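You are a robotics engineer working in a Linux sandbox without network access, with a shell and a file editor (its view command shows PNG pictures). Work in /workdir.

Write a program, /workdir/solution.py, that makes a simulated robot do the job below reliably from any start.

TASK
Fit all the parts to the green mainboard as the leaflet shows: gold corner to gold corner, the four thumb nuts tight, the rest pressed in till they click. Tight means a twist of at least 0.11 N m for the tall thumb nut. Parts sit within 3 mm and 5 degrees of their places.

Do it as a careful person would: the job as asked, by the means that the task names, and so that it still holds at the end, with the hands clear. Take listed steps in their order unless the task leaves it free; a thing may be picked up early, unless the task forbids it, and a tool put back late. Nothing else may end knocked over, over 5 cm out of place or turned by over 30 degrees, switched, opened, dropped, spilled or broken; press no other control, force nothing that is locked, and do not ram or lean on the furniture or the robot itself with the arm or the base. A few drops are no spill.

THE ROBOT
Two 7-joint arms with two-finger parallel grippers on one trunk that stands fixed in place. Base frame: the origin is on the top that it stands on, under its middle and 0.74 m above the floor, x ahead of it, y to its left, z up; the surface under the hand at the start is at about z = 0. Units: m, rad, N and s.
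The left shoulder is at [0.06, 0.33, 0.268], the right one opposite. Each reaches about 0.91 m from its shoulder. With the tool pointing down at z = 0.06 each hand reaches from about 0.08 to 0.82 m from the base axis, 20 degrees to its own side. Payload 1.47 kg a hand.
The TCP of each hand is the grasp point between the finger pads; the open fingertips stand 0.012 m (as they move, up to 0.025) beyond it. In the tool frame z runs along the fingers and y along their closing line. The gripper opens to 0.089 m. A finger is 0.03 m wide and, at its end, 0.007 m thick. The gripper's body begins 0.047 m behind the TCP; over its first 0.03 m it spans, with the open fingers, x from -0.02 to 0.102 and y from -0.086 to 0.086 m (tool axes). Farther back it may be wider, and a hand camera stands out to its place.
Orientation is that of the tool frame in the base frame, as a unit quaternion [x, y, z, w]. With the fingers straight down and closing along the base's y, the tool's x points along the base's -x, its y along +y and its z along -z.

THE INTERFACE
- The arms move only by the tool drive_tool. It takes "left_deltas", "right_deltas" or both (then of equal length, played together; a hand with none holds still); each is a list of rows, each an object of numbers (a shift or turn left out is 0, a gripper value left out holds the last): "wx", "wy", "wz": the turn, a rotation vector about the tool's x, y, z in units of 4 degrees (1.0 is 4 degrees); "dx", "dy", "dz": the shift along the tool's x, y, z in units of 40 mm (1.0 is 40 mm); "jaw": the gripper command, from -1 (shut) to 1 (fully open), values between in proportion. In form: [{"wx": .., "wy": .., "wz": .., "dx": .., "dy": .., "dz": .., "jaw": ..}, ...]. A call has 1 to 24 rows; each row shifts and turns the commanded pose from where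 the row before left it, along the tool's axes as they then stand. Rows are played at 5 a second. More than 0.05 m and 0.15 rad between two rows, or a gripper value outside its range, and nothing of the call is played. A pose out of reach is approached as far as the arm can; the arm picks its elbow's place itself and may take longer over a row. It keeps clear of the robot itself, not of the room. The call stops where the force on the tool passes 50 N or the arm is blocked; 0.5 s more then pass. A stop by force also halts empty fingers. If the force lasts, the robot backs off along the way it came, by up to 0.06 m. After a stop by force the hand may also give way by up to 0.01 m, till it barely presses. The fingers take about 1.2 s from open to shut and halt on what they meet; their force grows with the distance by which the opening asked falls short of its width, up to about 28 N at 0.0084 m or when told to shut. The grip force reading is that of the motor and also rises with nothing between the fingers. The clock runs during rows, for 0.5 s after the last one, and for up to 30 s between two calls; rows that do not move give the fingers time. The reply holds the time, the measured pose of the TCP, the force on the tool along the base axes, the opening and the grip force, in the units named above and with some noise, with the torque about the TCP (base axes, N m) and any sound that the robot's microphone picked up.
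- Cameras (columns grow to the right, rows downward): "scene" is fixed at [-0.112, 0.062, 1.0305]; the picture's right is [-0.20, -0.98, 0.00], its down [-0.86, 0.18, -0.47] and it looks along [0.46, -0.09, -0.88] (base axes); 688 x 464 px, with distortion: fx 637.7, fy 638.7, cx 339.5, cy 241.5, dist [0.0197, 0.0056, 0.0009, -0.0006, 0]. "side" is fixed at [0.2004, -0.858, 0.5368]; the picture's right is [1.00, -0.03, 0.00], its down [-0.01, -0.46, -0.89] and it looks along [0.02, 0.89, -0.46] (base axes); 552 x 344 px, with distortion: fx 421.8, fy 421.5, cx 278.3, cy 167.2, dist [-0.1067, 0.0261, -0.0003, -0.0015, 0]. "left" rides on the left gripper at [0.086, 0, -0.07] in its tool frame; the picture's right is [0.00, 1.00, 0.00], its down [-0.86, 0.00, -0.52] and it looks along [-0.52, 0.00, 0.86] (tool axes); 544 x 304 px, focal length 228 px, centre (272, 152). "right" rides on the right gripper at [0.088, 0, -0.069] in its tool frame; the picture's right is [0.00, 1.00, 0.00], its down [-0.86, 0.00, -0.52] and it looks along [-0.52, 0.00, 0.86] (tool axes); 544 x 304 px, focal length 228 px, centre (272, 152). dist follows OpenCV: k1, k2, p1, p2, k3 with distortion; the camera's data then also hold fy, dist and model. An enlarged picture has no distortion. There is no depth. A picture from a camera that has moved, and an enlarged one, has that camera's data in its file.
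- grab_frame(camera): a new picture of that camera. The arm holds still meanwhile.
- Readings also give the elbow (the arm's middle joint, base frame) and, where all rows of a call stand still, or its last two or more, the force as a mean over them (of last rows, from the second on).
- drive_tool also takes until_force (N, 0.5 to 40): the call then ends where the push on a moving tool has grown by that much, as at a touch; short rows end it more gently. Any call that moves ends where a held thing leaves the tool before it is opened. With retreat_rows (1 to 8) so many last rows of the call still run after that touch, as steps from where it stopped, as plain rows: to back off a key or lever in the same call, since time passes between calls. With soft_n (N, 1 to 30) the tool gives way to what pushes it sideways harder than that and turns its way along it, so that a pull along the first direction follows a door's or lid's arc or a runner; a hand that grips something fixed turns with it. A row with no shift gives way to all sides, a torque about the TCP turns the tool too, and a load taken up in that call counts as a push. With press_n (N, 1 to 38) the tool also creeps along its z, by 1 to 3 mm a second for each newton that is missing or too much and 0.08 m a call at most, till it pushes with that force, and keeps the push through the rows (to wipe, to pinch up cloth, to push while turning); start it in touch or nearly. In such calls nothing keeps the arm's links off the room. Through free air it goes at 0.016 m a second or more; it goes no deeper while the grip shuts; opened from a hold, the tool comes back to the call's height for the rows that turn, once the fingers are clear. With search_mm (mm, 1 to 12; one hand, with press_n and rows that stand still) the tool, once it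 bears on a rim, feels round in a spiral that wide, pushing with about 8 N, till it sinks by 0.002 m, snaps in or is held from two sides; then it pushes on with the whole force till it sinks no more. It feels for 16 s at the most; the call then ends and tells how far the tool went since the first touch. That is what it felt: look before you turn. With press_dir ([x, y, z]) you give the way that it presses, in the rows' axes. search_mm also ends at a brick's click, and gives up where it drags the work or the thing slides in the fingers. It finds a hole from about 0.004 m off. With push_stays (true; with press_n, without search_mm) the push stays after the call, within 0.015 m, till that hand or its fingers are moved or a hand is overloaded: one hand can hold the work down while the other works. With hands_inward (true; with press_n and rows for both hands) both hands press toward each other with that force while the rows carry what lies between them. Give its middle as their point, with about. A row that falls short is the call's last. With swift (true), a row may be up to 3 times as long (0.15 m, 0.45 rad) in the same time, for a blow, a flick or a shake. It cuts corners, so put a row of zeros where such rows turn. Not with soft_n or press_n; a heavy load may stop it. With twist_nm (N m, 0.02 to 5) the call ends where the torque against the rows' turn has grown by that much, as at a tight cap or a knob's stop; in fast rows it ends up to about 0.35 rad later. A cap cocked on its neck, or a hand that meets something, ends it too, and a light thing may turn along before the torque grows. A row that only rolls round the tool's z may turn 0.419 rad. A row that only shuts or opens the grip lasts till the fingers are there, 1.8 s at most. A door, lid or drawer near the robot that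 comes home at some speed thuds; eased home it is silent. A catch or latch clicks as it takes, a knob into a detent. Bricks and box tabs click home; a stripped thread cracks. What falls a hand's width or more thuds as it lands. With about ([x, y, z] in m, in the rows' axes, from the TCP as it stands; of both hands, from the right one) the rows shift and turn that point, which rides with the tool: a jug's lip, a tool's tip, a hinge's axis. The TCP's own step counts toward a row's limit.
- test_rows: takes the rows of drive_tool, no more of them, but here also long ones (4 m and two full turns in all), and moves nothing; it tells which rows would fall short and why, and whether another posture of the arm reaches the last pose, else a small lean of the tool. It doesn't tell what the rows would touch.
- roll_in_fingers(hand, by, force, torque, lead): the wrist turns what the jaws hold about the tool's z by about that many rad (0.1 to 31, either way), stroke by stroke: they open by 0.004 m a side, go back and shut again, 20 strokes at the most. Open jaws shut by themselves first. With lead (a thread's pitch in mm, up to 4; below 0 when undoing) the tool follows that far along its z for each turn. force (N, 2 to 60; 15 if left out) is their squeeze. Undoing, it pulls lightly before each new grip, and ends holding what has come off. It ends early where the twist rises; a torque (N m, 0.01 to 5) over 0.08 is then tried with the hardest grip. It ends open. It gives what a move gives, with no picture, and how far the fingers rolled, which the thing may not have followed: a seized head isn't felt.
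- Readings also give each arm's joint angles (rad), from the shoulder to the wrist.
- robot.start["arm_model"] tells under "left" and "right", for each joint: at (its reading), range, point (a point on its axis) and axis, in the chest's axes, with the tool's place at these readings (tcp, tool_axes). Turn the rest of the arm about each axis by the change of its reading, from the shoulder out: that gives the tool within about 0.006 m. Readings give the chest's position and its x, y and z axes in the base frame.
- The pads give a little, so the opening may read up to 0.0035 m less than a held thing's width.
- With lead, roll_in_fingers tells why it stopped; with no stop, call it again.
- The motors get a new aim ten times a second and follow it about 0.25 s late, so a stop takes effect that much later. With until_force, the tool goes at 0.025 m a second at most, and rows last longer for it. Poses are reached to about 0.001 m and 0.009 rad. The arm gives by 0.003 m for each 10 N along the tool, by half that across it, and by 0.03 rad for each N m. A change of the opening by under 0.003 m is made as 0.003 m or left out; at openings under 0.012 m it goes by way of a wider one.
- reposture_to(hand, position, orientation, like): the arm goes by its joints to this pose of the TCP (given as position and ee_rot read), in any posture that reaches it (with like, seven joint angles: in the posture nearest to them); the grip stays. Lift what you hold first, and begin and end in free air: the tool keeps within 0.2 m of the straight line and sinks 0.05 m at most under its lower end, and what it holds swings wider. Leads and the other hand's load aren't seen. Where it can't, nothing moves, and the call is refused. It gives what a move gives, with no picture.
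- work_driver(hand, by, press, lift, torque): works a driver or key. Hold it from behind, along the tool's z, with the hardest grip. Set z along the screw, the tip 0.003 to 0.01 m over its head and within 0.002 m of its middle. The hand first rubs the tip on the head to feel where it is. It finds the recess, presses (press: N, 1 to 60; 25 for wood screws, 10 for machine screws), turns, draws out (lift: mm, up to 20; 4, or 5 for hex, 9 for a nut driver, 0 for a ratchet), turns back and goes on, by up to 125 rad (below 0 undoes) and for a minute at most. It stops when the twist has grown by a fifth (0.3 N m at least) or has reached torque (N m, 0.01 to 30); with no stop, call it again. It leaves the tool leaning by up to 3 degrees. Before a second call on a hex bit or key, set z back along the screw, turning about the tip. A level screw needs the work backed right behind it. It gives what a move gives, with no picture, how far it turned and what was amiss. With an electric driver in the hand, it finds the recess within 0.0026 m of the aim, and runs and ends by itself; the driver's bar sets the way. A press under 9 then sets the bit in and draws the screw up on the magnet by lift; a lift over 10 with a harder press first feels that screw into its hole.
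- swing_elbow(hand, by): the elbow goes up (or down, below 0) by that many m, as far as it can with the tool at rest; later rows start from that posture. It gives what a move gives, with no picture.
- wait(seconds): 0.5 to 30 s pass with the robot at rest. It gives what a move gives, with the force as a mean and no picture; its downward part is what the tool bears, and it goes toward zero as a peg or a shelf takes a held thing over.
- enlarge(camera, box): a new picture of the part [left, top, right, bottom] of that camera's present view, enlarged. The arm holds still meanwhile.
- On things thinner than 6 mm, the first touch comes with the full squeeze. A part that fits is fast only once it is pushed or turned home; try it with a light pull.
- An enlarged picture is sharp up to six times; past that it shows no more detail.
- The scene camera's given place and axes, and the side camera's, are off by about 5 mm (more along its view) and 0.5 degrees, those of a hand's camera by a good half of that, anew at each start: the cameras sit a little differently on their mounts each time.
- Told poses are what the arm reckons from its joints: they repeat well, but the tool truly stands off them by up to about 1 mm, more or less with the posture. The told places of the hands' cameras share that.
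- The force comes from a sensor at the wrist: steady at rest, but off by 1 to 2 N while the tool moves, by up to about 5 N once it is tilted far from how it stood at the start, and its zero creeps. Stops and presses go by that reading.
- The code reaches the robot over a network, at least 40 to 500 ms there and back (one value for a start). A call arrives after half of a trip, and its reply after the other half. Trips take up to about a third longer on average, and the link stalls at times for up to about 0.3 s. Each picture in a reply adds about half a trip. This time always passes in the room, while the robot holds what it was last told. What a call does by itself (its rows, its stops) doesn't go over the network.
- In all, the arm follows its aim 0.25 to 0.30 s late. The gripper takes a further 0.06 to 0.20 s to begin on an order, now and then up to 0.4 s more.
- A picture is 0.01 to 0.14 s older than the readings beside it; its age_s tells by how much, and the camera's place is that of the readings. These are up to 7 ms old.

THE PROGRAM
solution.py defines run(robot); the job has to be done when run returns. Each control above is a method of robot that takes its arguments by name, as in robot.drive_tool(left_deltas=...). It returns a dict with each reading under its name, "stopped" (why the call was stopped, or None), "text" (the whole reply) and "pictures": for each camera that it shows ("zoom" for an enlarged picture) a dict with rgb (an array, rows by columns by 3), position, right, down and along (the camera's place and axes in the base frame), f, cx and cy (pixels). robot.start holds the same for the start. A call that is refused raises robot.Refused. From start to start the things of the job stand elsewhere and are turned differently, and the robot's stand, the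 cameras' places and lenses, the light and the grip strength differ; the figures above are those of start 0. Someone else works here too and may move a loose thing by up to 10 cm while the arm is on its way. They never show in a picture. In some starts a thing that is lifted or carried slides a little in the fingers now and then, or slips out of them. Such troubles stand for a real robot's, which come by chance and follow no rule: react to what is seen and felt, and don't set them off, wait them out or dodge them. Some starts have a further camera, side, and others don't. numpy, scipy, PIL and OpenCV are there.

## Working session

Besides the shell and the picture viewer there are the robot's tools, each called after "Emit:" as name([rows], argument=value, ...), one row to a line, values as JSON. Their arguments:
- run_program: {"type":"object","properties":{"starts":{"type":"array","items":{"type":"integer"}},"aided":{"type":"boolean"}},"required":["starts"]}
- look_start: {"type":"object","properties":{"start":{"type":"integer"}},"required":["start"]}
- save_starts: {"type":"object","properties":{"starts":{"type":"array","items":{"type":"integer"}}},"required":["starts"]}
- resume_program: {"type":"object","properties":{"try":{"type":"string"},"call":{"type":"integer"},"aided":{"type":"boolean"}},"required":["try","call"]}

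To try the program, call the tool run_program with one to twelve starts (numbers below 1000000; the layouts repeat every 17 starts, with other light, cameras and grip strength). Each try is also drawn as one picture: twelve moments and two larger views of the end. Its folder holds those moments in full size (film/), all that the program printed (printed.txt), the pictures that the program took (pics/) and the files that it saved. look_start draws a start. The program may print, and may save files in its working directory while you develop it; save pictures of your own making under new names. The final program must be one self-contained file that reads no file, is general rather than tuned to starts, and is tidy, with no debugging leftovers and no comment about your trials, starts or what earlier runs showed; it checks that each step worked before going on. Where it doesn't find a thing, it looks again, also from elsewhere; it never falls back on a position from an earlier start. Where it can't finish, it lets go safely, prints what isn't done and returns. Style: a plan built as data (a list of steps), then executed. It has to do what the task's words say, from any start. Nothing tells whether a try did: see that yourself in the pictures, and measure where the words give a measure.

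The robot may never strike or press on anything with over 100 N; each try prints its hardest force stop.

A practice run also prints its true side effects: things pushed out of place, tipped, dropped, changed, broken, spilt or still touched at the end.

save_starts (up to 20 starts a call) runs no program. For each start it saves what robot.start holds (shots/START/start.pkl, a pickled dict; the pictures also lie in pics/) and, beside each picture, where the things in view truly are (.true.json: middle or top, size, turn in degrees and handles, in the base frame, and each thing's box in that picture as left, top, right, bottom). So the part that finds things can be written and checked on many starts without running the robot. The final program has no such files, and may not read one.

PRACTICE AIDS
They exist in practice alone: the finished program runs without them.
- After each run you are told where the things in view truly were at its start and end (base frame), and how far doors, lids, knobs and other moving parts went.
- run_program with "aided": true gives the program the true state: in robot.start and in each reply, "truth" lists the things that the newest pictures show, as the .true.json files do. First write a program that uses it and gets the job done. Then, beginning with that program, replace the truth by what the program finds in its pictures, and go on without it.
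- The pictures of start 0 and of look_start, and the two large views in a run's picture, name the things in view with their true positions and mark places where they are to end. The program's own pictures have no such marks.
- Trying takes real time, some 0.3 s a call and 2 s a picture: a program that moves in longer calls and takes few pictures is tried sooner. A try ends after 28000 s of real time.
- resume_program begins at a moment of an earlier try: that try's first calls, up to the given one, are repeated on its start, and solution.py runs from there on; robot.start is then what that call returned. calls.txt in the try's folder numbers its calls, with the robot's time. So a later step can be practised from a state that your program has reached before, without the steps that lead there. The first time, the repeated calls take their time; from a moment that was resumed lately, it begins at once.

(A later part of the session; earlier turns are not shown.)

View /workdir/v/m0.png

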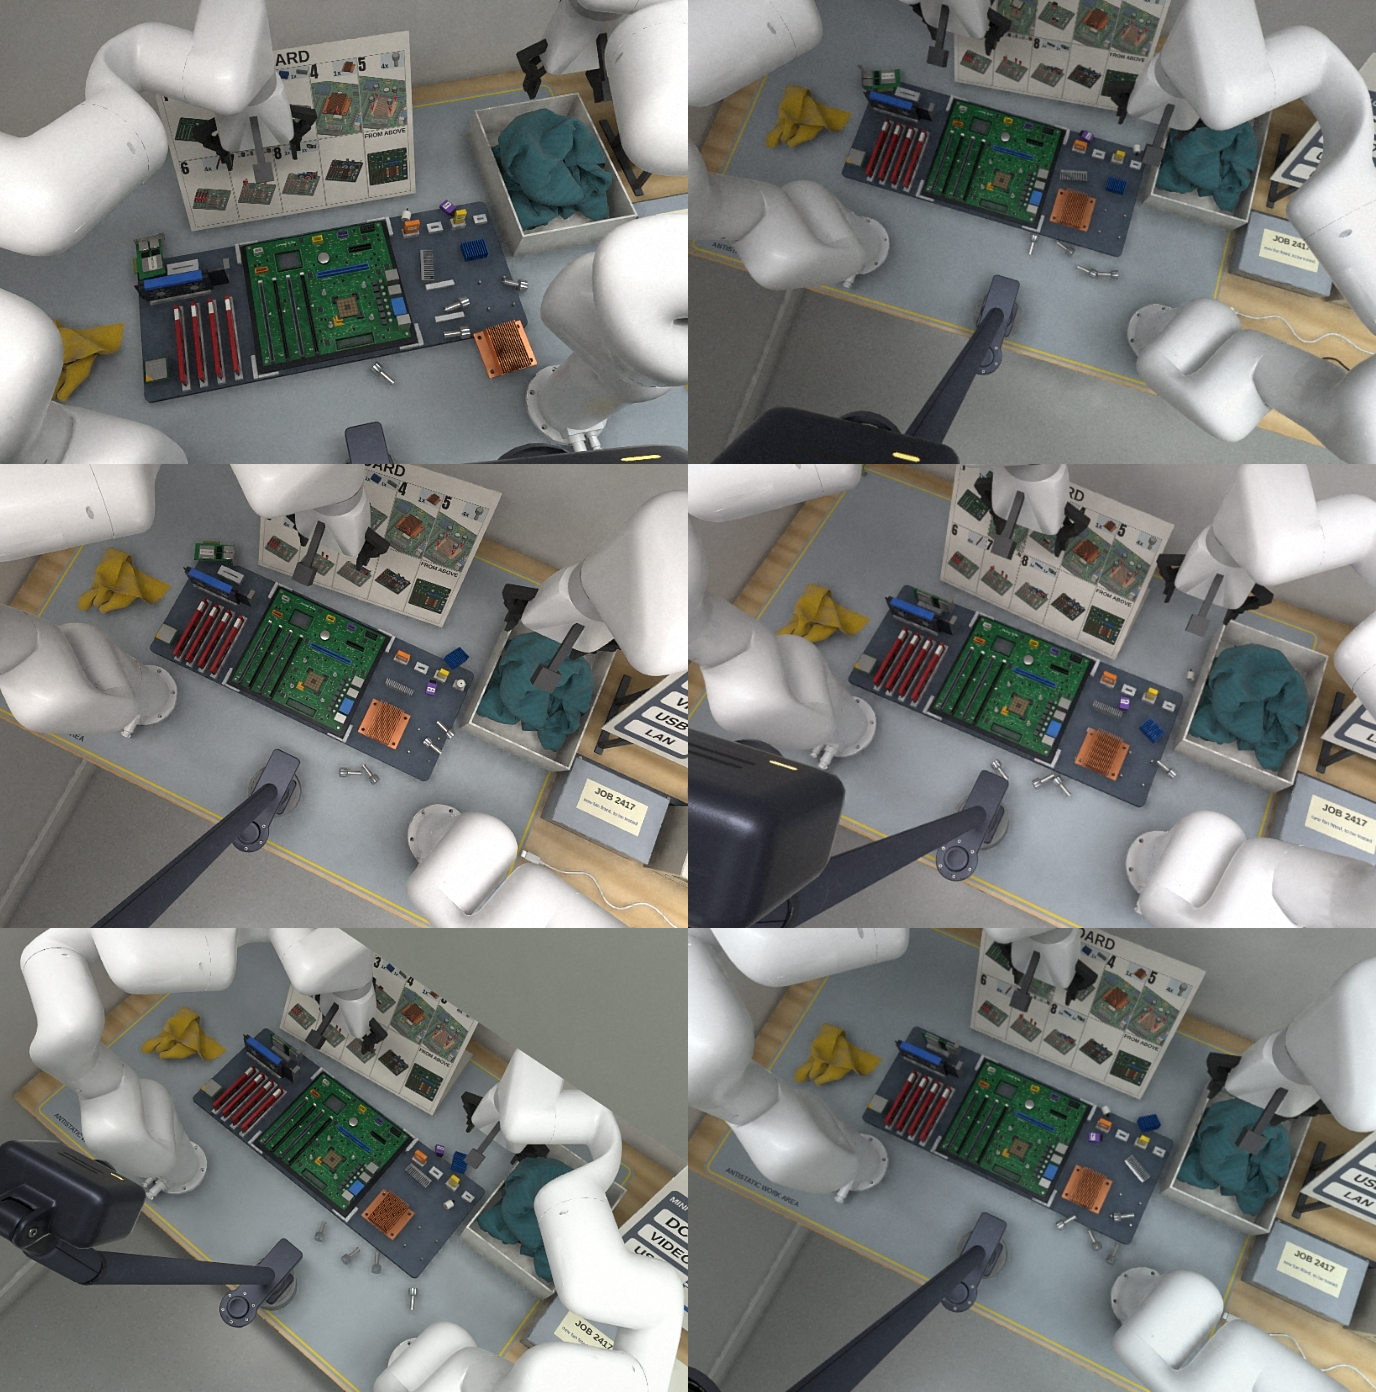

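View /workdir/v/m6.png

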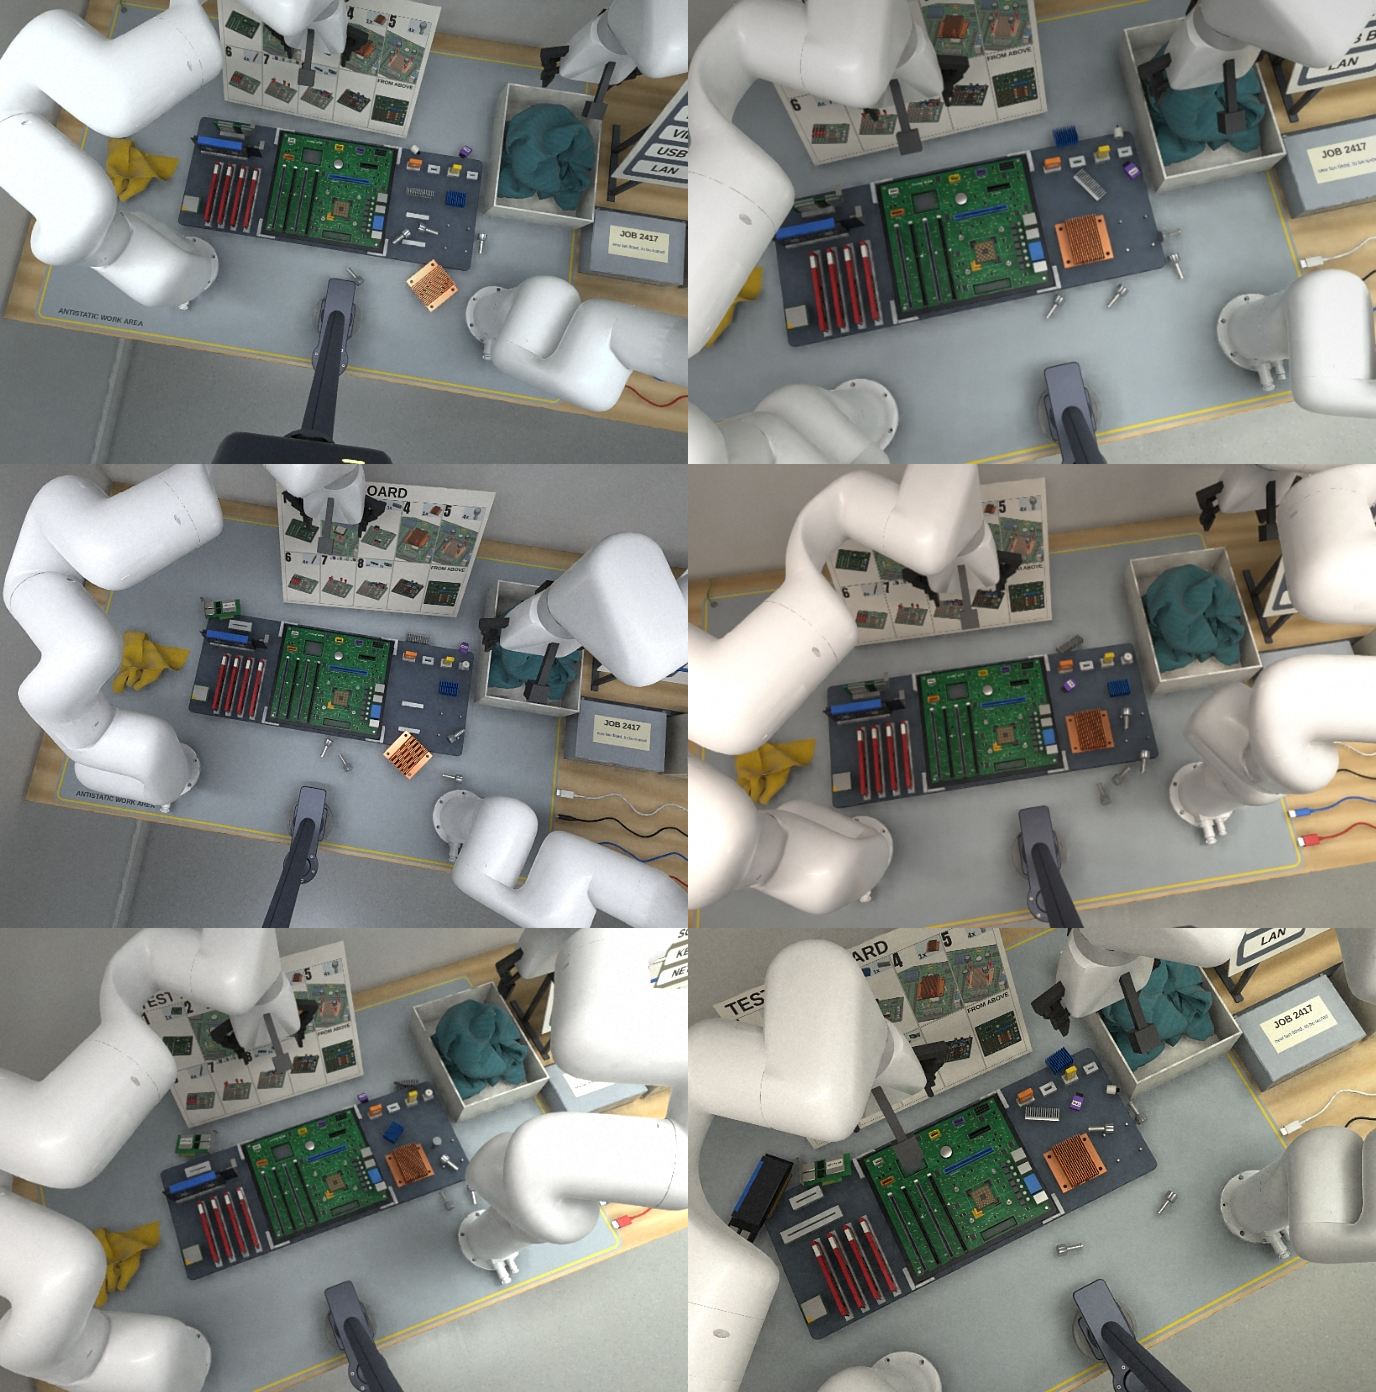

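View /workdir/v/m12.png

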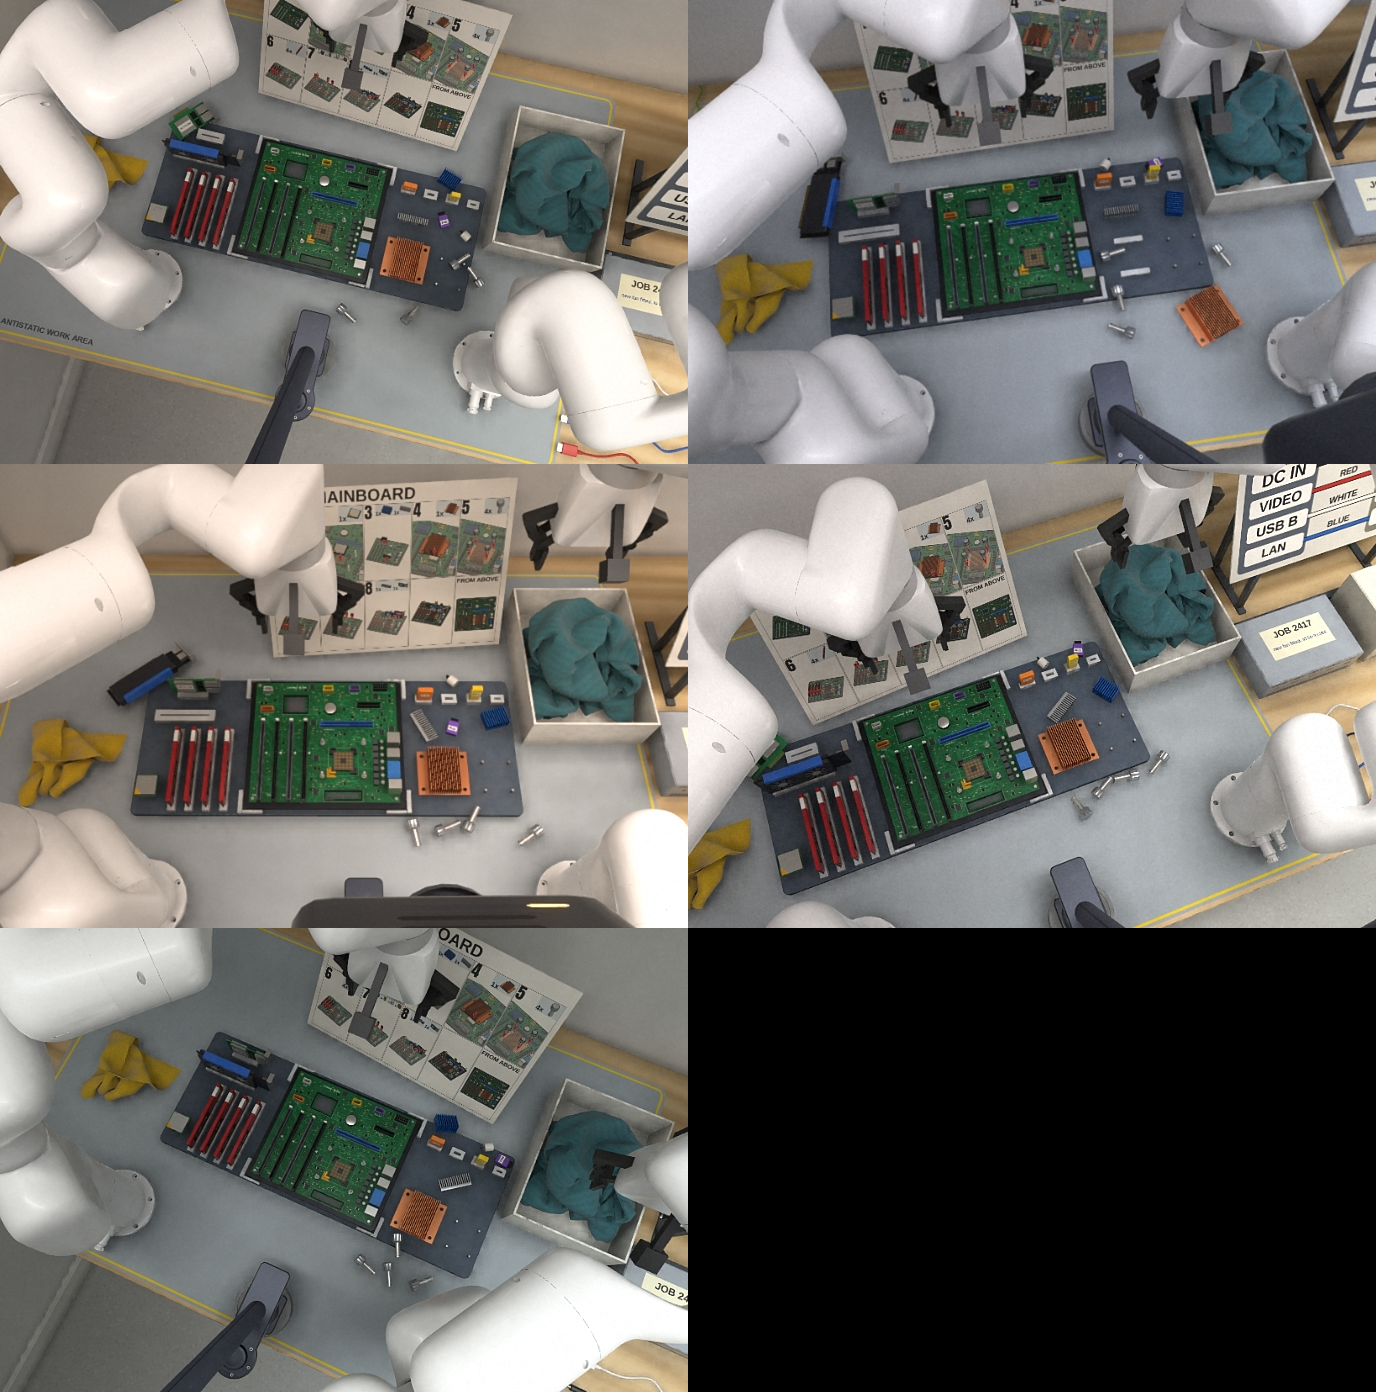

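```bash
cd /workdir; cat > truth.py <<'E'
import json,glob,sys
def things(i):
    out=[]
    for f in sorted(glob.glob(f'shots/{i}/pics/*.true.json')):
        for t in json.load(open(f))['things']:
            if not any(o['name']==t['name'] and o['centre']==t['centre'] for o in out): out.append(t)
    return out
if __name__=='__main__':
    names={}
    for i in range(17):
        for t in things(i): names.setdefault(t['name'],[]).append((i,t))
    for n,l in names.items():
        print(n,l[0][1]['size'], set(k for _,t in l for k in t))
        if n=='red memory stick': l=l[::4]
        for i,t in l: print('  ',i,t['centre'],t['yaw'],t['tilt'],t['foot_top_z'])
E
python3 truth.py
```

```text
copper heat sink [0.084, 0.076, 0.029] {'tilt', 'foot_top_z', 'size', 'box', 'yaw', 'centre', 'name'}
   0 [0.164, -0.264, 0.017] 95.0 8 [-0.003, 0.037]
   1 [0.265, -0.088, 0.027] -90.0 0 [0.013, 0.042]
   2 [0.215, -0.138, 0.027] -90.0 0 [0.013, 0.042]
   3 [0.209, -0.158, 0.027] 89.0 0 [0.013, 0.042]
   4 [0.265, -0.088, 0.027] -90.0 0 [0.013, 0.042]
   5 [0.215, -0.138, 0.027] -90.0 0 [0.013, 0.042]
   6 [0.101, -0.19, 0.017] 48.0 6 [-0.003, 0.037]
   7 [0.265, -0.088, 0.027] -90.0 0 [0.013, 0.042]
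   8 [0.177, -0.193, 0.021] 56.0 11 [-0.003, 0.046]
   9 [0.215, -0.138, 0.027] -90.0 0 [0.013, 0.042]
   10 [0.265, -0.238, 0.027] -90.0 0 [0.013, 0.042]
   11 [0.265, -0.088, 0.027] -90.0 0 [0.013, 0.042]
   12 [0.215, -0.138, 0.027] -90.0 0 [0.013, 0.042]
   13 [0.146, -0.195, 0.015] 110.0 0 [0.0, 0.029]
   14 [0.265, -0.138, 0.027] -90.0 0 [0.013, 0.042]
   15 [0.265, -0.088, 0.027] -90.0 0 [0.013, 0.042]
   16 [0.265, -0.188, 0.027] -90.0 0 [0.013, 0.042]
new processor [0.038, 0.038, 0.005] {'tilt', 'foot_top_z', 'size', 'yaw', 'centre', 'name'}
   0 [0.24, 0.299, 0.024] -90.0 0 [0.022, 0.027]
   1 [0.24, 0.399, 0.024] -90.0 0 [0.022, 0.027]
   2 [0.19, 0.349, 0.024] -90.0 0 [0.022, 0.027]
   3 [0.19, 0.349, 0.024] -90.0 0 [0.022, 0.027]
   4 [0.24, 0.399, 0.024] -90.0 0 [0.022, 0.027]
   5 [0.19, 0.349, 0.024] -90.0 0 [0.022, 0.027]
   6 [0.19, 0.349, 0.024] -90.0 0 [0.022, 0.027]
   7 [0.24, 0.399, 0.024] -90.0 0 [0.022, 0.027]
   8 [0.24, 0.299, 0.024] -90.0 0 [0.022, 0.027]
   9 [0.19, 0.349, 0.024] -90.0 0 [0.022, 0.027]
   10 [0.24, 0.249, 0.024] -90.0 0 [0.022, 0.027]
   11 [0.24, 0.399, 0.024] -90.0 0 [0.022, 0.027]
   12 [0.19, 0.349, 0.024] -90.0 0 [0.022, 0.027]
   13 [0.24, 0.399, 0.024] -90.0 0 [0.022, 0.027]
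   14 [0.24, 0.349, 0.024] -90.0 0 [0.022, 0.027]
   15 [0.24, 0.399, 0.024] -90.0 0 [0.022, 0.027]
   16 [0.24, 0.299, 0.024] -90.0 0 [0.022, 0.027]
tall thumb nut [0.02, 0.02, 0.042] {'tilt', 'foot_top_z', 'size', 'box', 'yaw', 'centre', 'name'}
   0 [0.271, -0.314, 0.015] -42.0 104 [-0.003, 0.033]
   0 [0.203, -0.19, 0.02] 176.0 90 [0.007, 0.032]
   0 [0.163, -0.057, 0.009] -141.0 81 [-0.005, 0.022]
   0 [0.251, -0.204, 0.02] 10.0 90 [0.006, 0.034]
   1 [0.167, -0.025, 0.009] -179.0 81 [-0.005, 0.022]
   1 [0.147, -0.152, 0.01] -8.0 90 [-0.004, 0.024]
   1 [0.153, -0.199, 0.009] 102.0 81 [-0.005, 0.022]
   1 [0.181, -0.095, 0.009] 68.0 81 [-0.005, 0.022]
   2 [0.097, -0.117, 0.009] -67.0 81 [-0.005, 0.022]
   2 [0.258, -0.253, 0.02] 160.0 90 [0.007, 0.032]
   2 [0.215, -0.245, 0.02] 165.0 90 [0.007, 0.032]
   2 [0.112, -0.155, 0.009] 63.0 81 [-0.005, 0.022]
   3 [0.102, 0.01, 0.009] -118.0 81 [-0.005, 0.022]
   3 [0.121, -0.111, 0.009] -116.0 81 [-0.004, 0.022]
   3 [0.118, -0.074, 0.01] -128.0 90 [-0.003, 0.022]
   3 [0.234, -0.28, 0.013] -107.0 99 [0.0, 0.026]
   4 [0.172, -0.133, 0.009] 35.0 81 [-0.005, 0.022]
   4 [0.161, -0.235, 0.009] -146.0 81 [-0.005, 0.022]
   4 [0.149, -0.002, 0.009] 23.0 81 [-0.005, 0.022]
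   4 [0.15, -0.083, 0.009] -9.0 81 [-0.005, 0.022]
   5 [0.135, -0.128, 0.013] 148.0 100 [0.0, 0.027]
   5 [0.117, -0.242, 0.009] -2.0 81 [-0.005, 0.022]
   5 [0.195, -0.229, 0.02] -147.0 90 [0.007, 0.032]
   5 [0.125, -0.194, 0.009] 49.0 81 [-0.005, 0.022]
   6 [0.217, -0.164, 0.02] 169.0 90 [0.007, 0.032]
   6 [0.21, -0.283, 0.009] -178.0 81 [-0.005, 0.022]
   6 [0.095, -0.023, 0.009] 51.0 81 [-0.005, 0.022]
   6 [0.193, -0.108, 0.02] -133.0 90 [0.007, 0.032]
   7 [0.248, -0.233, 0.013] -122.0 67 [-0.007, 0.033]
   7 [0.163, -0.12, 0.009] 128.0 81 [-0.005, 0.022]
   7 [0.192, -0.232, 0.009] -171.0 81 [-0.005, 0.022]
   7 [0.168, -0.015, 0.009] 133.0 81 [-0.005, 0.022]
   8 [0.146, -0.3, 0.009] 86.0 81 [-0.005, 0.022]
   8 [0.139, -0.054, 0.009] 41.0 81 [-0.005, 0.022]
   8 [0.241, -0.294, 0.02] -136.0 90 [0.007, 0.032]
   8 [0.164, -0.006, 0.009] 165.0 81 [-0.005, 0.022]
   9 [0.229, -0.215, 0.02] -104.0 90 [0.007, 0.032]
   9 [0.121, -0.185, 0.009] -54.0 81 [-0.005, 0.022]
   9 [0.138, -0.23, 0.02] -109.0 90 [0.007, 0.032]
   9 [0.092, -0.141, 0.009] 8.0 81 [-0.005, 0.022]
   10 [0.167, -0.282, 0.009] 4.0 81 [-0.005, 0.022]
   10 [0.238, -0.321, 0.02] 117.0 90 [0.007, 0.032]
   10 [0.285, -0.306, 0.031] -90.0 0 [0.01, 0.052]
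   10 [0.159, -0.341, 0.009] 168.0 81 [-0.005, 0.022]
   11 [0.298, -0.229, 0.01] -86.0 90 [-0.004, 0.024]
   11 [0.298, -0.156, 0.02] 155.0 90 [0.007, 0.032]
   11 [0.134, -0.195, 0.009] 116.0 81 [-0.005, 0.022]
   11 [0.14, -0.013, 0.009] -104.0 81 [-0.005, 0.022]
   12 [0.239, -0.241, 0.02] -132.0 90 [0.007, 0.032]
   12 [0.089, -0.052, 0.009] -118.0 81 [-0.005, 0.022]
   12 [0.217, -0.276, 0.013] -128.0 99 [0.0, 0.027]
   12 [0.117, -0.172, 0.009] -29.0 81 [-0.005, 0.022]
   13 [0.245, -0.242, 0.01] -66.0 90 [-0.003, 0.022]
   13 [0.142, -0.047, 0.009] 59.0 81 [-0.005, 0.022]
   13 [0.192, -0.052, 0.02] 94.0 90 [0.007, 0.032]
   13 [0.272, -0.055, 0.02] -169.0 90 [0.007, 0.032]
   14 [0.166, -0.087, 0.009] -168.0 81 [-0.005, 0.022]
   14 [0.188, -0.18, 0.014] -144.0 101 [-0.003, 0.031]
   14 [0.175, -0.14, 0.01] -157.0 90 [-0.004, 0.024]
   14 [0.161, -0.271, 0.009] 123.0 81 [-0.005, 0.022]
   15 [0.161, -0.068, 0.009] 16.0 81 [-0.005, 0.022]
   15 [0.179, -0.117, 0.01] -152.0 90 [-0.003, 0.022]
   15 [0.185, -0.224, 0.009] 119.0 81 [-0.005, 0.022]
   15 [0.183, -0.161, 0.01] 171.0 90 [-0.003, 0.022]
   16 [0.143, -0.135, 0.009] -108.0 81 [-0.005, 0.022]
   16 [0.146, -0.18, 0.009] -152.0 81 [-0.005, 0.022]
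   16 [0.157, -0.24, 0.009] -45.0 81 [-0.005, 0.022]
   16 [0.199, -0.174, 0.02] 115.0 90 [0.007, 0.032]
red memory stick [0.007, 0.133, 0.032] {'tilt', 'foot_top_z', 'size', 'box', 'yaw', 'centre', 'name'}
   0 [0.272, 0.172, 0.028] -90.0 0 [0.012, 0.044]
   1 [0.272, 0.272, 0.028] -90.0 0 [0.012, 0.044]
   2 [0.222, 0.222, 0.028] -90.0 0 [0.012, 0.044]
   3 [0.222, 0.222, 0.028] -90.0 0 [0.012, 0.044]
   4 [0.272, 0.272, 0.028] -90.0 0 [0.012, 0.044]
   5 [0.222, 0.222, 0.028] -90.0 0 [0.012, 0.044]
   6 [0.222, 0.222, 0.028] -90.0 0 [0.012, 0.044]
   7 [0.272, 0.272, 0.028] -90.0 0 [0.012, 0.044]
   8 [0.272, 0.172, 0.028] -90.0 0 [0.012, 0.044]
   9 [0.222, 0.222, 0.028] -90.0 0 [0.012, 0.044]
   10 [0.272, 0.122, 0.028] -90.0 0 [0.012, 0.044]
   11 [0.272, 0.272, 0.028] -90.0 0 [0.012, 0.044]
   12 [0.222, 0.222, 0.028] -90.0 0 [0.012, 0.044]
   13 [0.272, 0.272, 0.028] -90.0 0 [0.012, 0.044]
   14 [0.272, 0.222, 0.028] -90.0 0 [0.012, 0.044]
   15 [0.272, 0.272, 0.028] -90.0 0 [0.012, 0.044]
   16 [0.272, 0.172, 0.028] -90.0 0 [0.012, 0.044]
graphics card [0.149, 0.023, 0.07] {'tilt', 'foot_top_z', 'size', 'box', 'yaw', 'centre', 'name'}
   0 [0.373, 0.24, 0.047] -90.0 0 [0.012, 0.082]
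   1 [0.373, 0.34, 0.047] -90.0 0 [0.012, 0.082]
   2 [0.323, 0.29, 0.047] -90.0 0 [0.012, 0.082]
   3 [0.323, 0.29, 0.047] -90.0 0 [0.012, 0.082]
   4 [0.373, 0.34, 0.047] -90.0 0 [0.012, 0.082]
   5 [0.323, 0.29, 0.047] -90.0 0 [0.012, 0.082]
   6 [0.323, 0.29, 0.047] -90.0 0 [0.012, 0.082]
   7 [0.373, 0.34, 0.047] -90.0 0 [0.012, 0.082]
   8 [0.373, 0.24, 0.047] -90.0 0 [0.012, 0.082]
   9 [0.324, 0.29, 0.047] -90.0 0 [0.012, 0.082]
   10 [0.373, 0.19, 0.047] -90.0 0 [0.012, 0.082]
   11 [0.453, 0.413, 0.021] 133.0 95 [-0.001, 0.042]
   12 [0.323, 0.29, 0.047] -90.0 0 [0.012, 0.082]
   13 [0.451, 0.434, 0.019] -12.0 73 [-0.002, 0.04]
   14 [0.451, 0.377, 0.02] -51.0 71 [-0.003, 0.042]
   15 [0.373, 0.34, 0.047] -90.0 0 [0.012, 0.082]
   16 [0.373, 0.24, 0.047] -90.0 0 [0.012, 0.082]
network card [0.083, 0.02, 0.06] {'tilt', 'foot_top_z', 'size', 'box', 'yaw', 'centre', 'name'}
   0 [0.448, 0.299, 0.02] 5.0 91 [0.0, 0.04]
   1 [0.435, 0.412, 0.02] 112.0 90 [0.01, 0.03]
   2 [0.398, 0.349, 0.02] -64.0 77 [-0.002, 0.041]
   3 [0.371, 0.286, 0.042] -90.0 0 [0.012, 0.072]
   4 [0.421, 0.336, 0.042] -90.0 0 [0.012, 0.072]
   5 [0.371, 0.286, 0.042] -90.0 0 [0.012, 0.072]
   6 [0.371, 0.286, 0.042] -90.0 0 [0.012, 0.072]
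   7 [0.421, 0.336, 0.042] -90.0 0 [0.012, 0.072]
   8 [0.453, 0.294, 0.018] 109.0 103 [-0.002, 0.038]
   9 [0.371, 0.286, 0.042] -90.0 0 [0.012, 0.072]
   10 [0.48, 0.187, 0.01] -114.0 90 [-0.01, 0.03]
   11 [0.448, 0.294, 0.02] 76.0 107 [-0.002, 0.041]
   12 [0.389, 0.34, 0.02] -41.0 90 [0.01, 0.03]
   13 [0.421, 0.336, 0.042] -90.0 0 [0.012, 0.072]
   14 [0.421, 0.286, 0.042] -90.0 0 [0.012, 0.072]
   15 [0.439, 0.408, 0.02] 123.0 90 [0.01, 0.03]
   16 [0.421, 0.236, 0.042] -90.0 0 [0.012, 0.072]
narrow heat sink [0.058, 0.012, 0.022] {'tilt', 'foot_top_z', 'size', 'box', 'yaw', 'centre', 'name'}
   0 [0.333, -0.175, 0.016] -13.0 90 [0.01, 0.022]
   1 [0.34, -0.069, 0.016] -77.0 90 [0.01, 0.022]
   2 [0.295, -0.134, 0.021] -90.0 0 [0.01, 0.032]
   3 [0.295, -0.134, 0.021] -90.0 0 [0.01, 0.032]
   4 [0.374, -0.084, 0.016] -94.0 90 [0.01, 0.022]
   5 [0.3, -0.216, 0.016] 63.0 90 [0.01, 0.022]
   6 [0.295, -0.134, 0.021] -90.0 0 [0.01, 0.032]
   7 [0.359, -0.12, 0.016] 31.0 90 [0.01, 0.022]
   8 [0.458, -0.179, 0.006] -90.0 90 [0.0, 0.012]
   9 [0.409, -0.134, 0.012] -61.0 76 [0.0, 0.025]
   10 [0.451, -0.312, 0.014] -110.0 67 [0.0, 0.028]
   11 [0.367, -0.078, 0.016] 60.0 90 [0.01, 0.022]
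   12 [0.295, -0.134, 0.021] -90.0 0 [0.01, 0.032]
   13 [0.345, -0.084, 0.021] -90.0 0 [0.01, 0.032]
   14 [0.351, -0.111, 0.016] 27.0 90 [0.01, 0.022]
   15 [0.336, -0.104, 0.016] -57.0 90 [0.01, 0.022]
   16 [0.351, -0.225, 0.016] 127.0 90 [0.01, 0.022]
blue heat sink [0.04, 0.03, 0.019] {'tilt', 'foot_top_z', 'size', 'box', 'yaw', 'centre', 'name'}
   0 [0.345, -0.264, 0.02] -90.0 0 [0.01, 0.029]
   1 [0.345, -0.164, 0.02] -90.0 0 [0.01, 0.029]
   2 [0.405, -0.216, 0.017] -30.0 19 [0.0, 0.034]
   3 [0.293, -0.23, 0.02] -115.0 0 [0.01, 0.029]
   4 [0.458, -0.134, 0.016] 25.0 17 [0.0, 0.032]
   5 [0.405, -0.2, 0.017] -50.0 19 [0.0, 0.034]
   6 [0.295, -0.214, 0.02] -90.0 0 [0.01, 0.029]
   7 [0.456, -0.099, 0.015] 90.0 28 [0.0, 0.031]
   8 [0.345, -0.264, 0.02] -90.0 0 [0.01, 0.029]
   9 [0.295, -0.214, 0.02] -90.0 0 [0.01, 0.029]
   10 [0.347, -0.235, 0.02] -55.0 0 [0.01, 0.029]
   11 [0.441, -0.15, 0.02] 99.0 0 [0.01, 0.029]
   12 [0.393, -0.189, 0.02] 70.0 0 [0.01, 0.029]
   13 [0.348, -0.18, 0.02] -14.0 0 [0.01, 0.029]
   14 [0.365, -0.235, 0.02] 105.0 0 [0.01, 0.029]
   15 [0.34, -0.192, 0.02] 35.0 0 [0.01, 0.029]
   16 [0.451, -0.167, 0.018] -67.0 25 [0.0, 0.036]
boot module [0.026, 0.009, 0.039] {'tilt', 'foot_top_z', 'size', 'box', 'yaw', 'centre', 'name'}
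   0 [0.405, -0.164, 0.031] -90.0 0 [0.011, 0.05]
   1 [0.405, -0.064, 0.031] -90.0 0 [0.011, 0.05]
   2 [0.355, -0.114, 0.031] -90.0 0 [0.011, 0.05]
   3 [0.355, -0.114, 0.031] -90.0 0 [0.011, 0.05]
   4 [0.405, -0.064, 0.031] -90.0 0 [0.011, 0.05]
   5 [0.355, -0.114, 0.031] -90.0 0 [0.011, 0.05]
   6 [0.355, -0.114, 0.031] -90.0 0 [0.011, 0.05]
   7 [0.405, -0.064, 0.031] -90.0 0 [0.011, 0.05]
   8 [0.405, -0.164, 0.031] -90.0 0 [0.011, 0.05]
   9 [0.355, -0.114, 0.031] -90.0 0 [0.011, 0.05]
   10 [0.405, -0.214, 0.031] -90.0 0 [0.011, 0.05]
   11 [0.405, -0.064, 0.031] -90.0 0 [0.011, 0.05]
   12 [0.355, -0.114, 0.031] -90.0 0 [0.011, 0.05]
   13 [0.405, -0.064, 0.031] -90.0 0 [0.011, 0.05]
   14 [0.405, -0.114, 0.031] -90.0 0 [0.011, 0.05]
   15 [0.405, -0.064, 0.031] -90.0 0 [0.011, 0.05]
   16 [0.405, -0.164, 0.031] -90.0 0 [0.011, 0.05]
security module [0.019, 0.01, 0.031] {'tilt', 'foot_top_z', 'size', 'box', 'yaw', 'centre', 'name'}
   0 [0.438, -0.245, 0.015] 121.0 90 [0.01, 0.02]
   1 [0.44, -0.07, 0.015] -14.0 90 [0.01, 0.02]
   2 [0.326, -0.194, 0.015] -80.0 90 [0.01, 0.02]
   3 [0.322, -0.162, 0.015] 104.0 90 [0.01, 0.02]
   4 [0.452, -0.084, 0.012] 118.0 111 [0.0, 0.024]
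   5 [0.326, -0.108, 0.015] -159.0 90 [0.01, 0.02]
   6 [0.407, -0.223, 0.011] 61.0 106 [0.0, 0.022]
   7 [0.372, -0.196, 0.015] -65.0 90 [0.01, 0.02]
   8 [0.454, -0.29, 0.01] -101.0 58 [-0.003, 0.024]
   9 [0.316, -0.114, 0.015] 29.0 90 [0.01, 0.02]
   10 [0.452, -0.205, 0.012] 91.0 119 [0.0, 0.024]
   11 [0.361, -0.144, 0.015] -136.0 90 [0.01, 0.02]
   12 [0.312, -0.193, 0.015] -62.0 90 [0.01, 0.02]
   13 [0.432, -0.163, 0.015] 18.0 90 [0.01, 0.02]
   14 [0.352, -0.162, 0.015] -107.0 90 [0.01, 0.02]
   15 [0.437, -0.177, 0.015] -111.0 90 [0.01, 0.02]
   16 [0.428, -0.295, 0.015] 174.0 90 [0.01, 0.02]
```

Emit:
look_start(start=14)

```text
clock: 0.0
left_position: [0.3813, 0.0894, 0.288]
left_ee_rot: [-0.001, 1.0, 0.0, 0.0]
left_wrist_force: [0.0, 0.0, 0.0]
left_ft_torque: [0.0, 0.0, 0.0]
left_grip_width: 0.0889
left_finger_force: 0.1
left_joint angles: [0.841, -0.264, -0.176, 2.138, -0.049, 1.264, -2.456]
left_elbow: [0.0489, 0.356, 0.564]
right_position: [0.4318, -0.2727, 0.3625]
right_ee_rot: [0.002, 1.0, 0.0, 0.001]
right_wrist_force: [0.0, 0.0, 0.0]
right_ft_torque: [0.0, 0.0, 0.0]
right_grip_width: 0.0889
right_finger_force: 0.2
right_joint angles: [1.539, -0.757, -0.904, 1.955, -0.576, 1.691, -2.423]
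right_elbow: [0.0961, -0.5091, 0.503]
chest position: [0.0001, 0.0001, 0.2679]
chest axes: [[1.0, 0.0004, 0.0], [-0.0004, 1.0, 0.0], [0.0, 0.0, 1.0]]
pictures: runs/002_start14/pics/000_scene.png, runs/002_start14/pics/000_right.png, runs/002_start14/pics/000_left.png, runs/002_start14/pics/000_side.png
```

View /workdir/runs/002_start14/pics/000_scene.png

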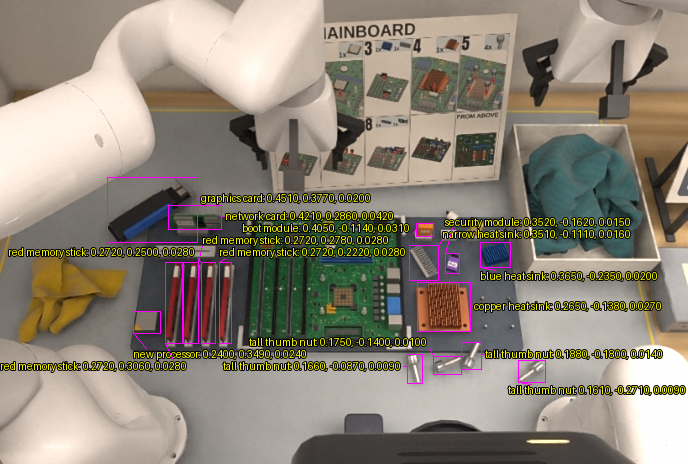

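```bash
cd /workdir; mkdir -p dev; cat > dev/base0.py <<'E'
import numpy as np, cv2, time, pickle
from scipy.spatial.transform import Rotation as Rot
DOWN=np.diag([-1.,1,-1])
def Rz(a): return Rot.from_euler('z',a,degrees=True).as_matrix()
def Ry(a): return Rot.from_euler('y',a,degrees=True).as_matrix()
def Rx(a): return Rot.from_euler('x',a,degrees=True).as_matrix()
class B:
    def __init__(s,robot): s.r=robot; s.last=robot.start
    def pose(s,h): return np.array(s.last[h+'_position']),Rot.from_quat(s.last[h+'_ee_rot']).as_matrix()
    def rows(s,p0,R0,p1,R1,step=0.04,ang=0.14):
        rv=Rot.from_matrix(R0.T@R1).as_rotvec()
        n=max(1,int(np.ceil(max(np.linalg.norm(p1-p0)/step,np.linalg.norm(rv)/ang))))
        out=[];R=R0
        for i in range(n):
            d=R.T@(p1-p0)/n/0.04; w=np.degrees(rv/n)/4
            out.append(dict(dx=d[0],dy=d[1],dz=d[2],wx=w[0],wy=w[1],wz=w[2]))
            R=R@Rot.from_rotvec(rv/n).as_matrix()
        return [{k:float(v) for k,v in r.items()} for r in out]
    def go(s,h,p,R=DOWN,step=0.04,**kw):
        p=np.array(p,float)
        p0,R0=s.pose(h); rows=s.rows(p0,R0,p,R,step)
        for i in range(0,len(rows),24):
            s.last=s.r.drive_tool(**{h+'_deltas':rows[i:i+24]},**kw)
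            if s.last['stopped']: print('STOP',s.last['stopped']); break
        p1,R1=s.pose(h)
        print('go',h,p,'err',np.round((p1-p)*1000,1),np.round(Rot.from_matrix(R1@R.T).as_rotvec(degrees=True),2),'t',s.last['clock'],list(s.last.get('pictures',{})))
        return s.last
E
cat dev/base0.py > solution.py; cat >> solution.py <<'E'
def run(robot):
    b=B(robot)
    r=b.go('left',[0.36,0.42,0.3])
    print(r['text']); print(r.keys())
    t=time.time(); r=robot.enlarge(camera='scene',box=[260,0,530,200]); print(time.time()-t, r['text'],{k:(v if k!='rgb' else v.shape) for k,v in r['pictures']['zoom'].items()})
    for bx in ([270,30,400,120],[390,25,520,115],[270,105,400,195],[385,105,515,195],[240,205,420,350]):
        robot.enlarge(camera='scene',box=bx)
    r=b.go('left',[0.40,0.10,0.16])
    r=robot.grab_frame(camera='left')
    print(r['text'])
    r=b.go('left',[0.30,0.10,0.13])
    r=robot.enlarge(camera='left',box=[136,0,408,200]);print(r['text'],{k:(v if k!='rgb' else v.shape) for k,v in r['pictures']['zoom'].items()})
    r=b.go('left',[0.33,0.10,0.22],Ry(-20)@DOWN)
    r=robot.grab_frame(camera='left')
E
```

```text
(no output)
```

Emit:
run_program(starts=[14], aided=true)

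```text
start 14: the program ran to its end; ended at 19 s after 13 calls; force stops 0; side effects: none; picture: runs/003_start14/film.png
truly, at the start (base frame, m): copper heat sink middle [0.265, -0.138, 0.027], turned -90.0 degrees; new processor middle [0.24, 0.349, 0.024], turned -90.0 degrees; tall thumb nut middle [0.166, -0.087, 0.009], turned -168.0 degrees; tall thumb nut middle [0.188, -0.18, 0.014], turned -144.0 degrees; tall thumb nut middle [0.175, -0.14, 0.01], turned -157.0 degrees; tall thumb nut middle [0.161, -0.271, 0.009], turned 123.0 degrees; red memory stick middle [0.272, 0.222, 0.028], turned -90.0 degrees; red memory stick middle [0.272, 0.25, 0.028], turned -90.0 degrees; red memory stick middle [0.272, 0.278, 0.028], turned -90.0 degrees; red memory stick middle [0.272, 0.306, 0.028], turned -90.0 degrees; graphics card middle [0.451, 0.377, 0.02], turned -51.0 degrees; network card middle [0.421, 0.286, 0.042], turned -90.0 degrees; narrow heat sink middle [0.351, -0.111, 0.016], turned 27.0 degrees; blue heat sink middle [0.365, -0.235, 0.02], turned 105.0 degrees; boot module middle [0.405, -0.114, 0.031], turned -90.0 degrees; security module middle [0.352, -0.162, 0.015], turned -107.0 degrees
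truly, at the end (base frame, m): copper heat sink middle [0.265, -0.138, 0.027], turned -90.0 degrees; new processor middle [0.24, 0.349, 0.024], turned -90.0 degrees; tall thumb nut middle [0.166, -0.087, 0.009], turned -168.0 degrees; tall thumb nut middle [0.188, -0.18, 0.014], turned -144.0 degrees; tall thumb nut middle [0.175, -0.14, 0.01], turned -157.0 degrees; tall thumb nut middle [0.161, -0.271, 0.009], turned 123.0 degrees; red memory stick middle [0.272, 0.222, 0.028], turned -90.0 degrees; red memory stick middle [0.272, 0.25, 0.028], turned -90.0 degrees; red memory stick middle [0.272, 0.278, 0.028], turned -90.0 degrees; red memory stick middle [0.272, 0.306, 0.028], turned -90.0 degrees; graphics card middle [0.451, 0.377, 0.02], turned -51.0 degrees; network card middle [0.421, 0.286, 0.042], turned -90.0 degrees; narrow heat sink middle [0.351, -0.111, 0.016], turned 27.0 degrees; blue heat sink middle [0.365, -0.235, 0.02], turned 105.0 degrees; boot module middle [0.405, -0.114, 0.031], turned -90.0 degrees; security module middle [0.352, -0.162, 0.015], turned -107.0 degrees
go left [0.36 0.42 0.3 ] err [ 1.  -1.2 -0.9] [0. 0. 0.] t 3.5 []
clock: 3.5
left_position: [0.361, 0.4188, 0.2991]
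left_ee_rot: [0.0, 1.0, 0.0, 0.0]
left_wrist_force: [-0.1, -0.1, 0.1]
left_ft_torque: [0.03, -0.02, 0.0]
left_grip_width: 0.0889
left_finger_force: 0.1
left_joint angles: [0.672, -0.791, -0.675, 2.325, -0.463, 1.496, -2.944]
left_elbow: [-0.06, 0.467, 0.5029]
right_position: [0.4318, -0.2727, 0.3625]
right_ee_rot: [0.002, 1.0, 0.0, 0.001]
right_wrist_force: [-0.1, 0.1, 0.0]
right_ft_torque: [-0.01, -0.02, 0.0]
right_grip_width: 0.0889
right_finger_force: 0.0
right_joint angles: [1.539, -0.757, -0.904, 1.955, -0.576, 1.691, -2.423]
right_elbow: [0.0961, -0.5091, 0.503]
left joints allow a turn about the tool's z of: [1.047, -6.283]
chest position: [0.0001, 0.0001, 0.2679]
chest axes: [[1.0, 0.0, 0.0], [0.0, 1.0, 0.0], [0.0, 0.0, 1.0]]
dict_keys(['stopped', 'text', 'clock', 'left_position', 'left_ee_rot', 'left_wrist_force', 'left_ft_torque', 'left_grip_width', 'left_finger_force', 'left_joint angles', 'left_elbow', 'right_position', 'right_ee_rot', 'right_wrist_force', 'right_ft_torque', 'right_grip_width', 'right_finger_force', 'right_joint angles', 'right_elbow', "left joints allow a turn about the tool's z of", 'chest position', 'chest axes', 'truth', 'pictures'])
1.703566312789917 2.30 times; it has an f, cx and cy of its own {'position': array([-0.1178,  0.0364,  0.9981]), 'right': array([ 0.0071, -1.    ,  0.    ]), 'down': array([-0.8909, -0.0063, -0.4541]), 'along': array([ 0.4541,  0.0032, -0.891 ]), 'f': 1468.1, 'cx': 216.3, 'cy': 553.9, 'age_s': 0.065, 'rgb': (459, 688, 3)}
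go left [0.4  0.1  0.16] err [-1.2  1.1 -0.4] [0.   0.   0.11] t 11.7 []
taken
go left [0.3  0.1  0.13] err [1.  0.2 0.1] [0.   0.   0.11] t 14.9 []
1.52 times; it has an f, cx and cy of its own {'position': array([0.2133, 0.1   , 0.2002]), 'right': array([-3.e-04,  1.e+00, -0.e+00]), 'down': array([8.556e-01, 3.000e-04, 5.176e-01]), 'along': array([ 5.176e-01,  2.000e-04, -8.556e-01]), 'f': 346.7, 'cx': 272.0, 'cy': 231.0, 'age_s': 0.022, 'rgb': (304, 544, 3)}
go left [0.33 0.1  0.22] err [-1.1 -0.9 -0.5] [-0.03  0.3  -0.47] t 18.2 []
```

```bash
cd /workdir; ls -R runs/003_start14; cat runs/003_start14/calls.txt
```

```text
runs/003_start14:
calls.txt
film
film.png
pics
printed.txt
solution.py

runs/003_start14/film:
00_0s.png
01_0s.png
02_6s.png
03_6s.png
04_6s.png
05_12s.png
06_12s.png
07_18s.png
08_18s.png
09_18s.png
10_19s.png
11_19s.png

runs/003_start14/pics:
000_left.json
000_left.png
000_right.json
000_right.png
000_scene.json
000_scene.png
000_side.json
000_side.png
002_zoom.json
002_zoom.png
003_zoom.json
003_zoom.png
004_zoom.json
004_zoom.png
006_zoom.json
006_zoom.png
007_zoom.json
007_zoom.png
008_zoom.json
008_zoom.png
011_left.json
011_left.png
013_zoom.json
013_zoom.png
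016_left.json
016_left.png
1 3.5 s drive_tool
2 4.0 s enlarge
3 4.8 s enlarge
4 5.6 s enlarge
5 6.3 s enlarge
6 7.1 s enlarge
7 7.8 s enlarge
8 11.7 s drive_tool
9 12.2 s grab_frame
10 14.9 s drive_tool
11 15.5 s enlarge
12 18.2 s drive_tool
13 18.7 s grab_frame
```

View /workdir/runs/003_start14/pics/002_zoom.png

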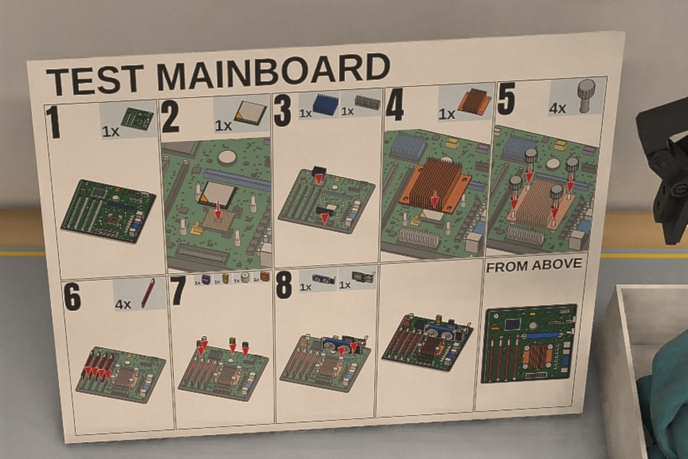

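```bash
cd /workdir/runs/003_start14/pics; python3 -c "
import cv2,numpy as np
ims=[cv2.imread(f'00{i}_zoom.png') for i in (3,4,6,7)]
print([i.shape for i in ims])
ims=[cv2.resize(i,(688,464)) for i in ims]
cv2.imwrite('/workdir/v/a.png',np.vstack([np.hstack(ims[:2]),np.hstack(ims[2:])]))"
```

```text
[(459, 688, 3), (459, 688, 3), (459, 688, 3), (459, 688, 3)]
```

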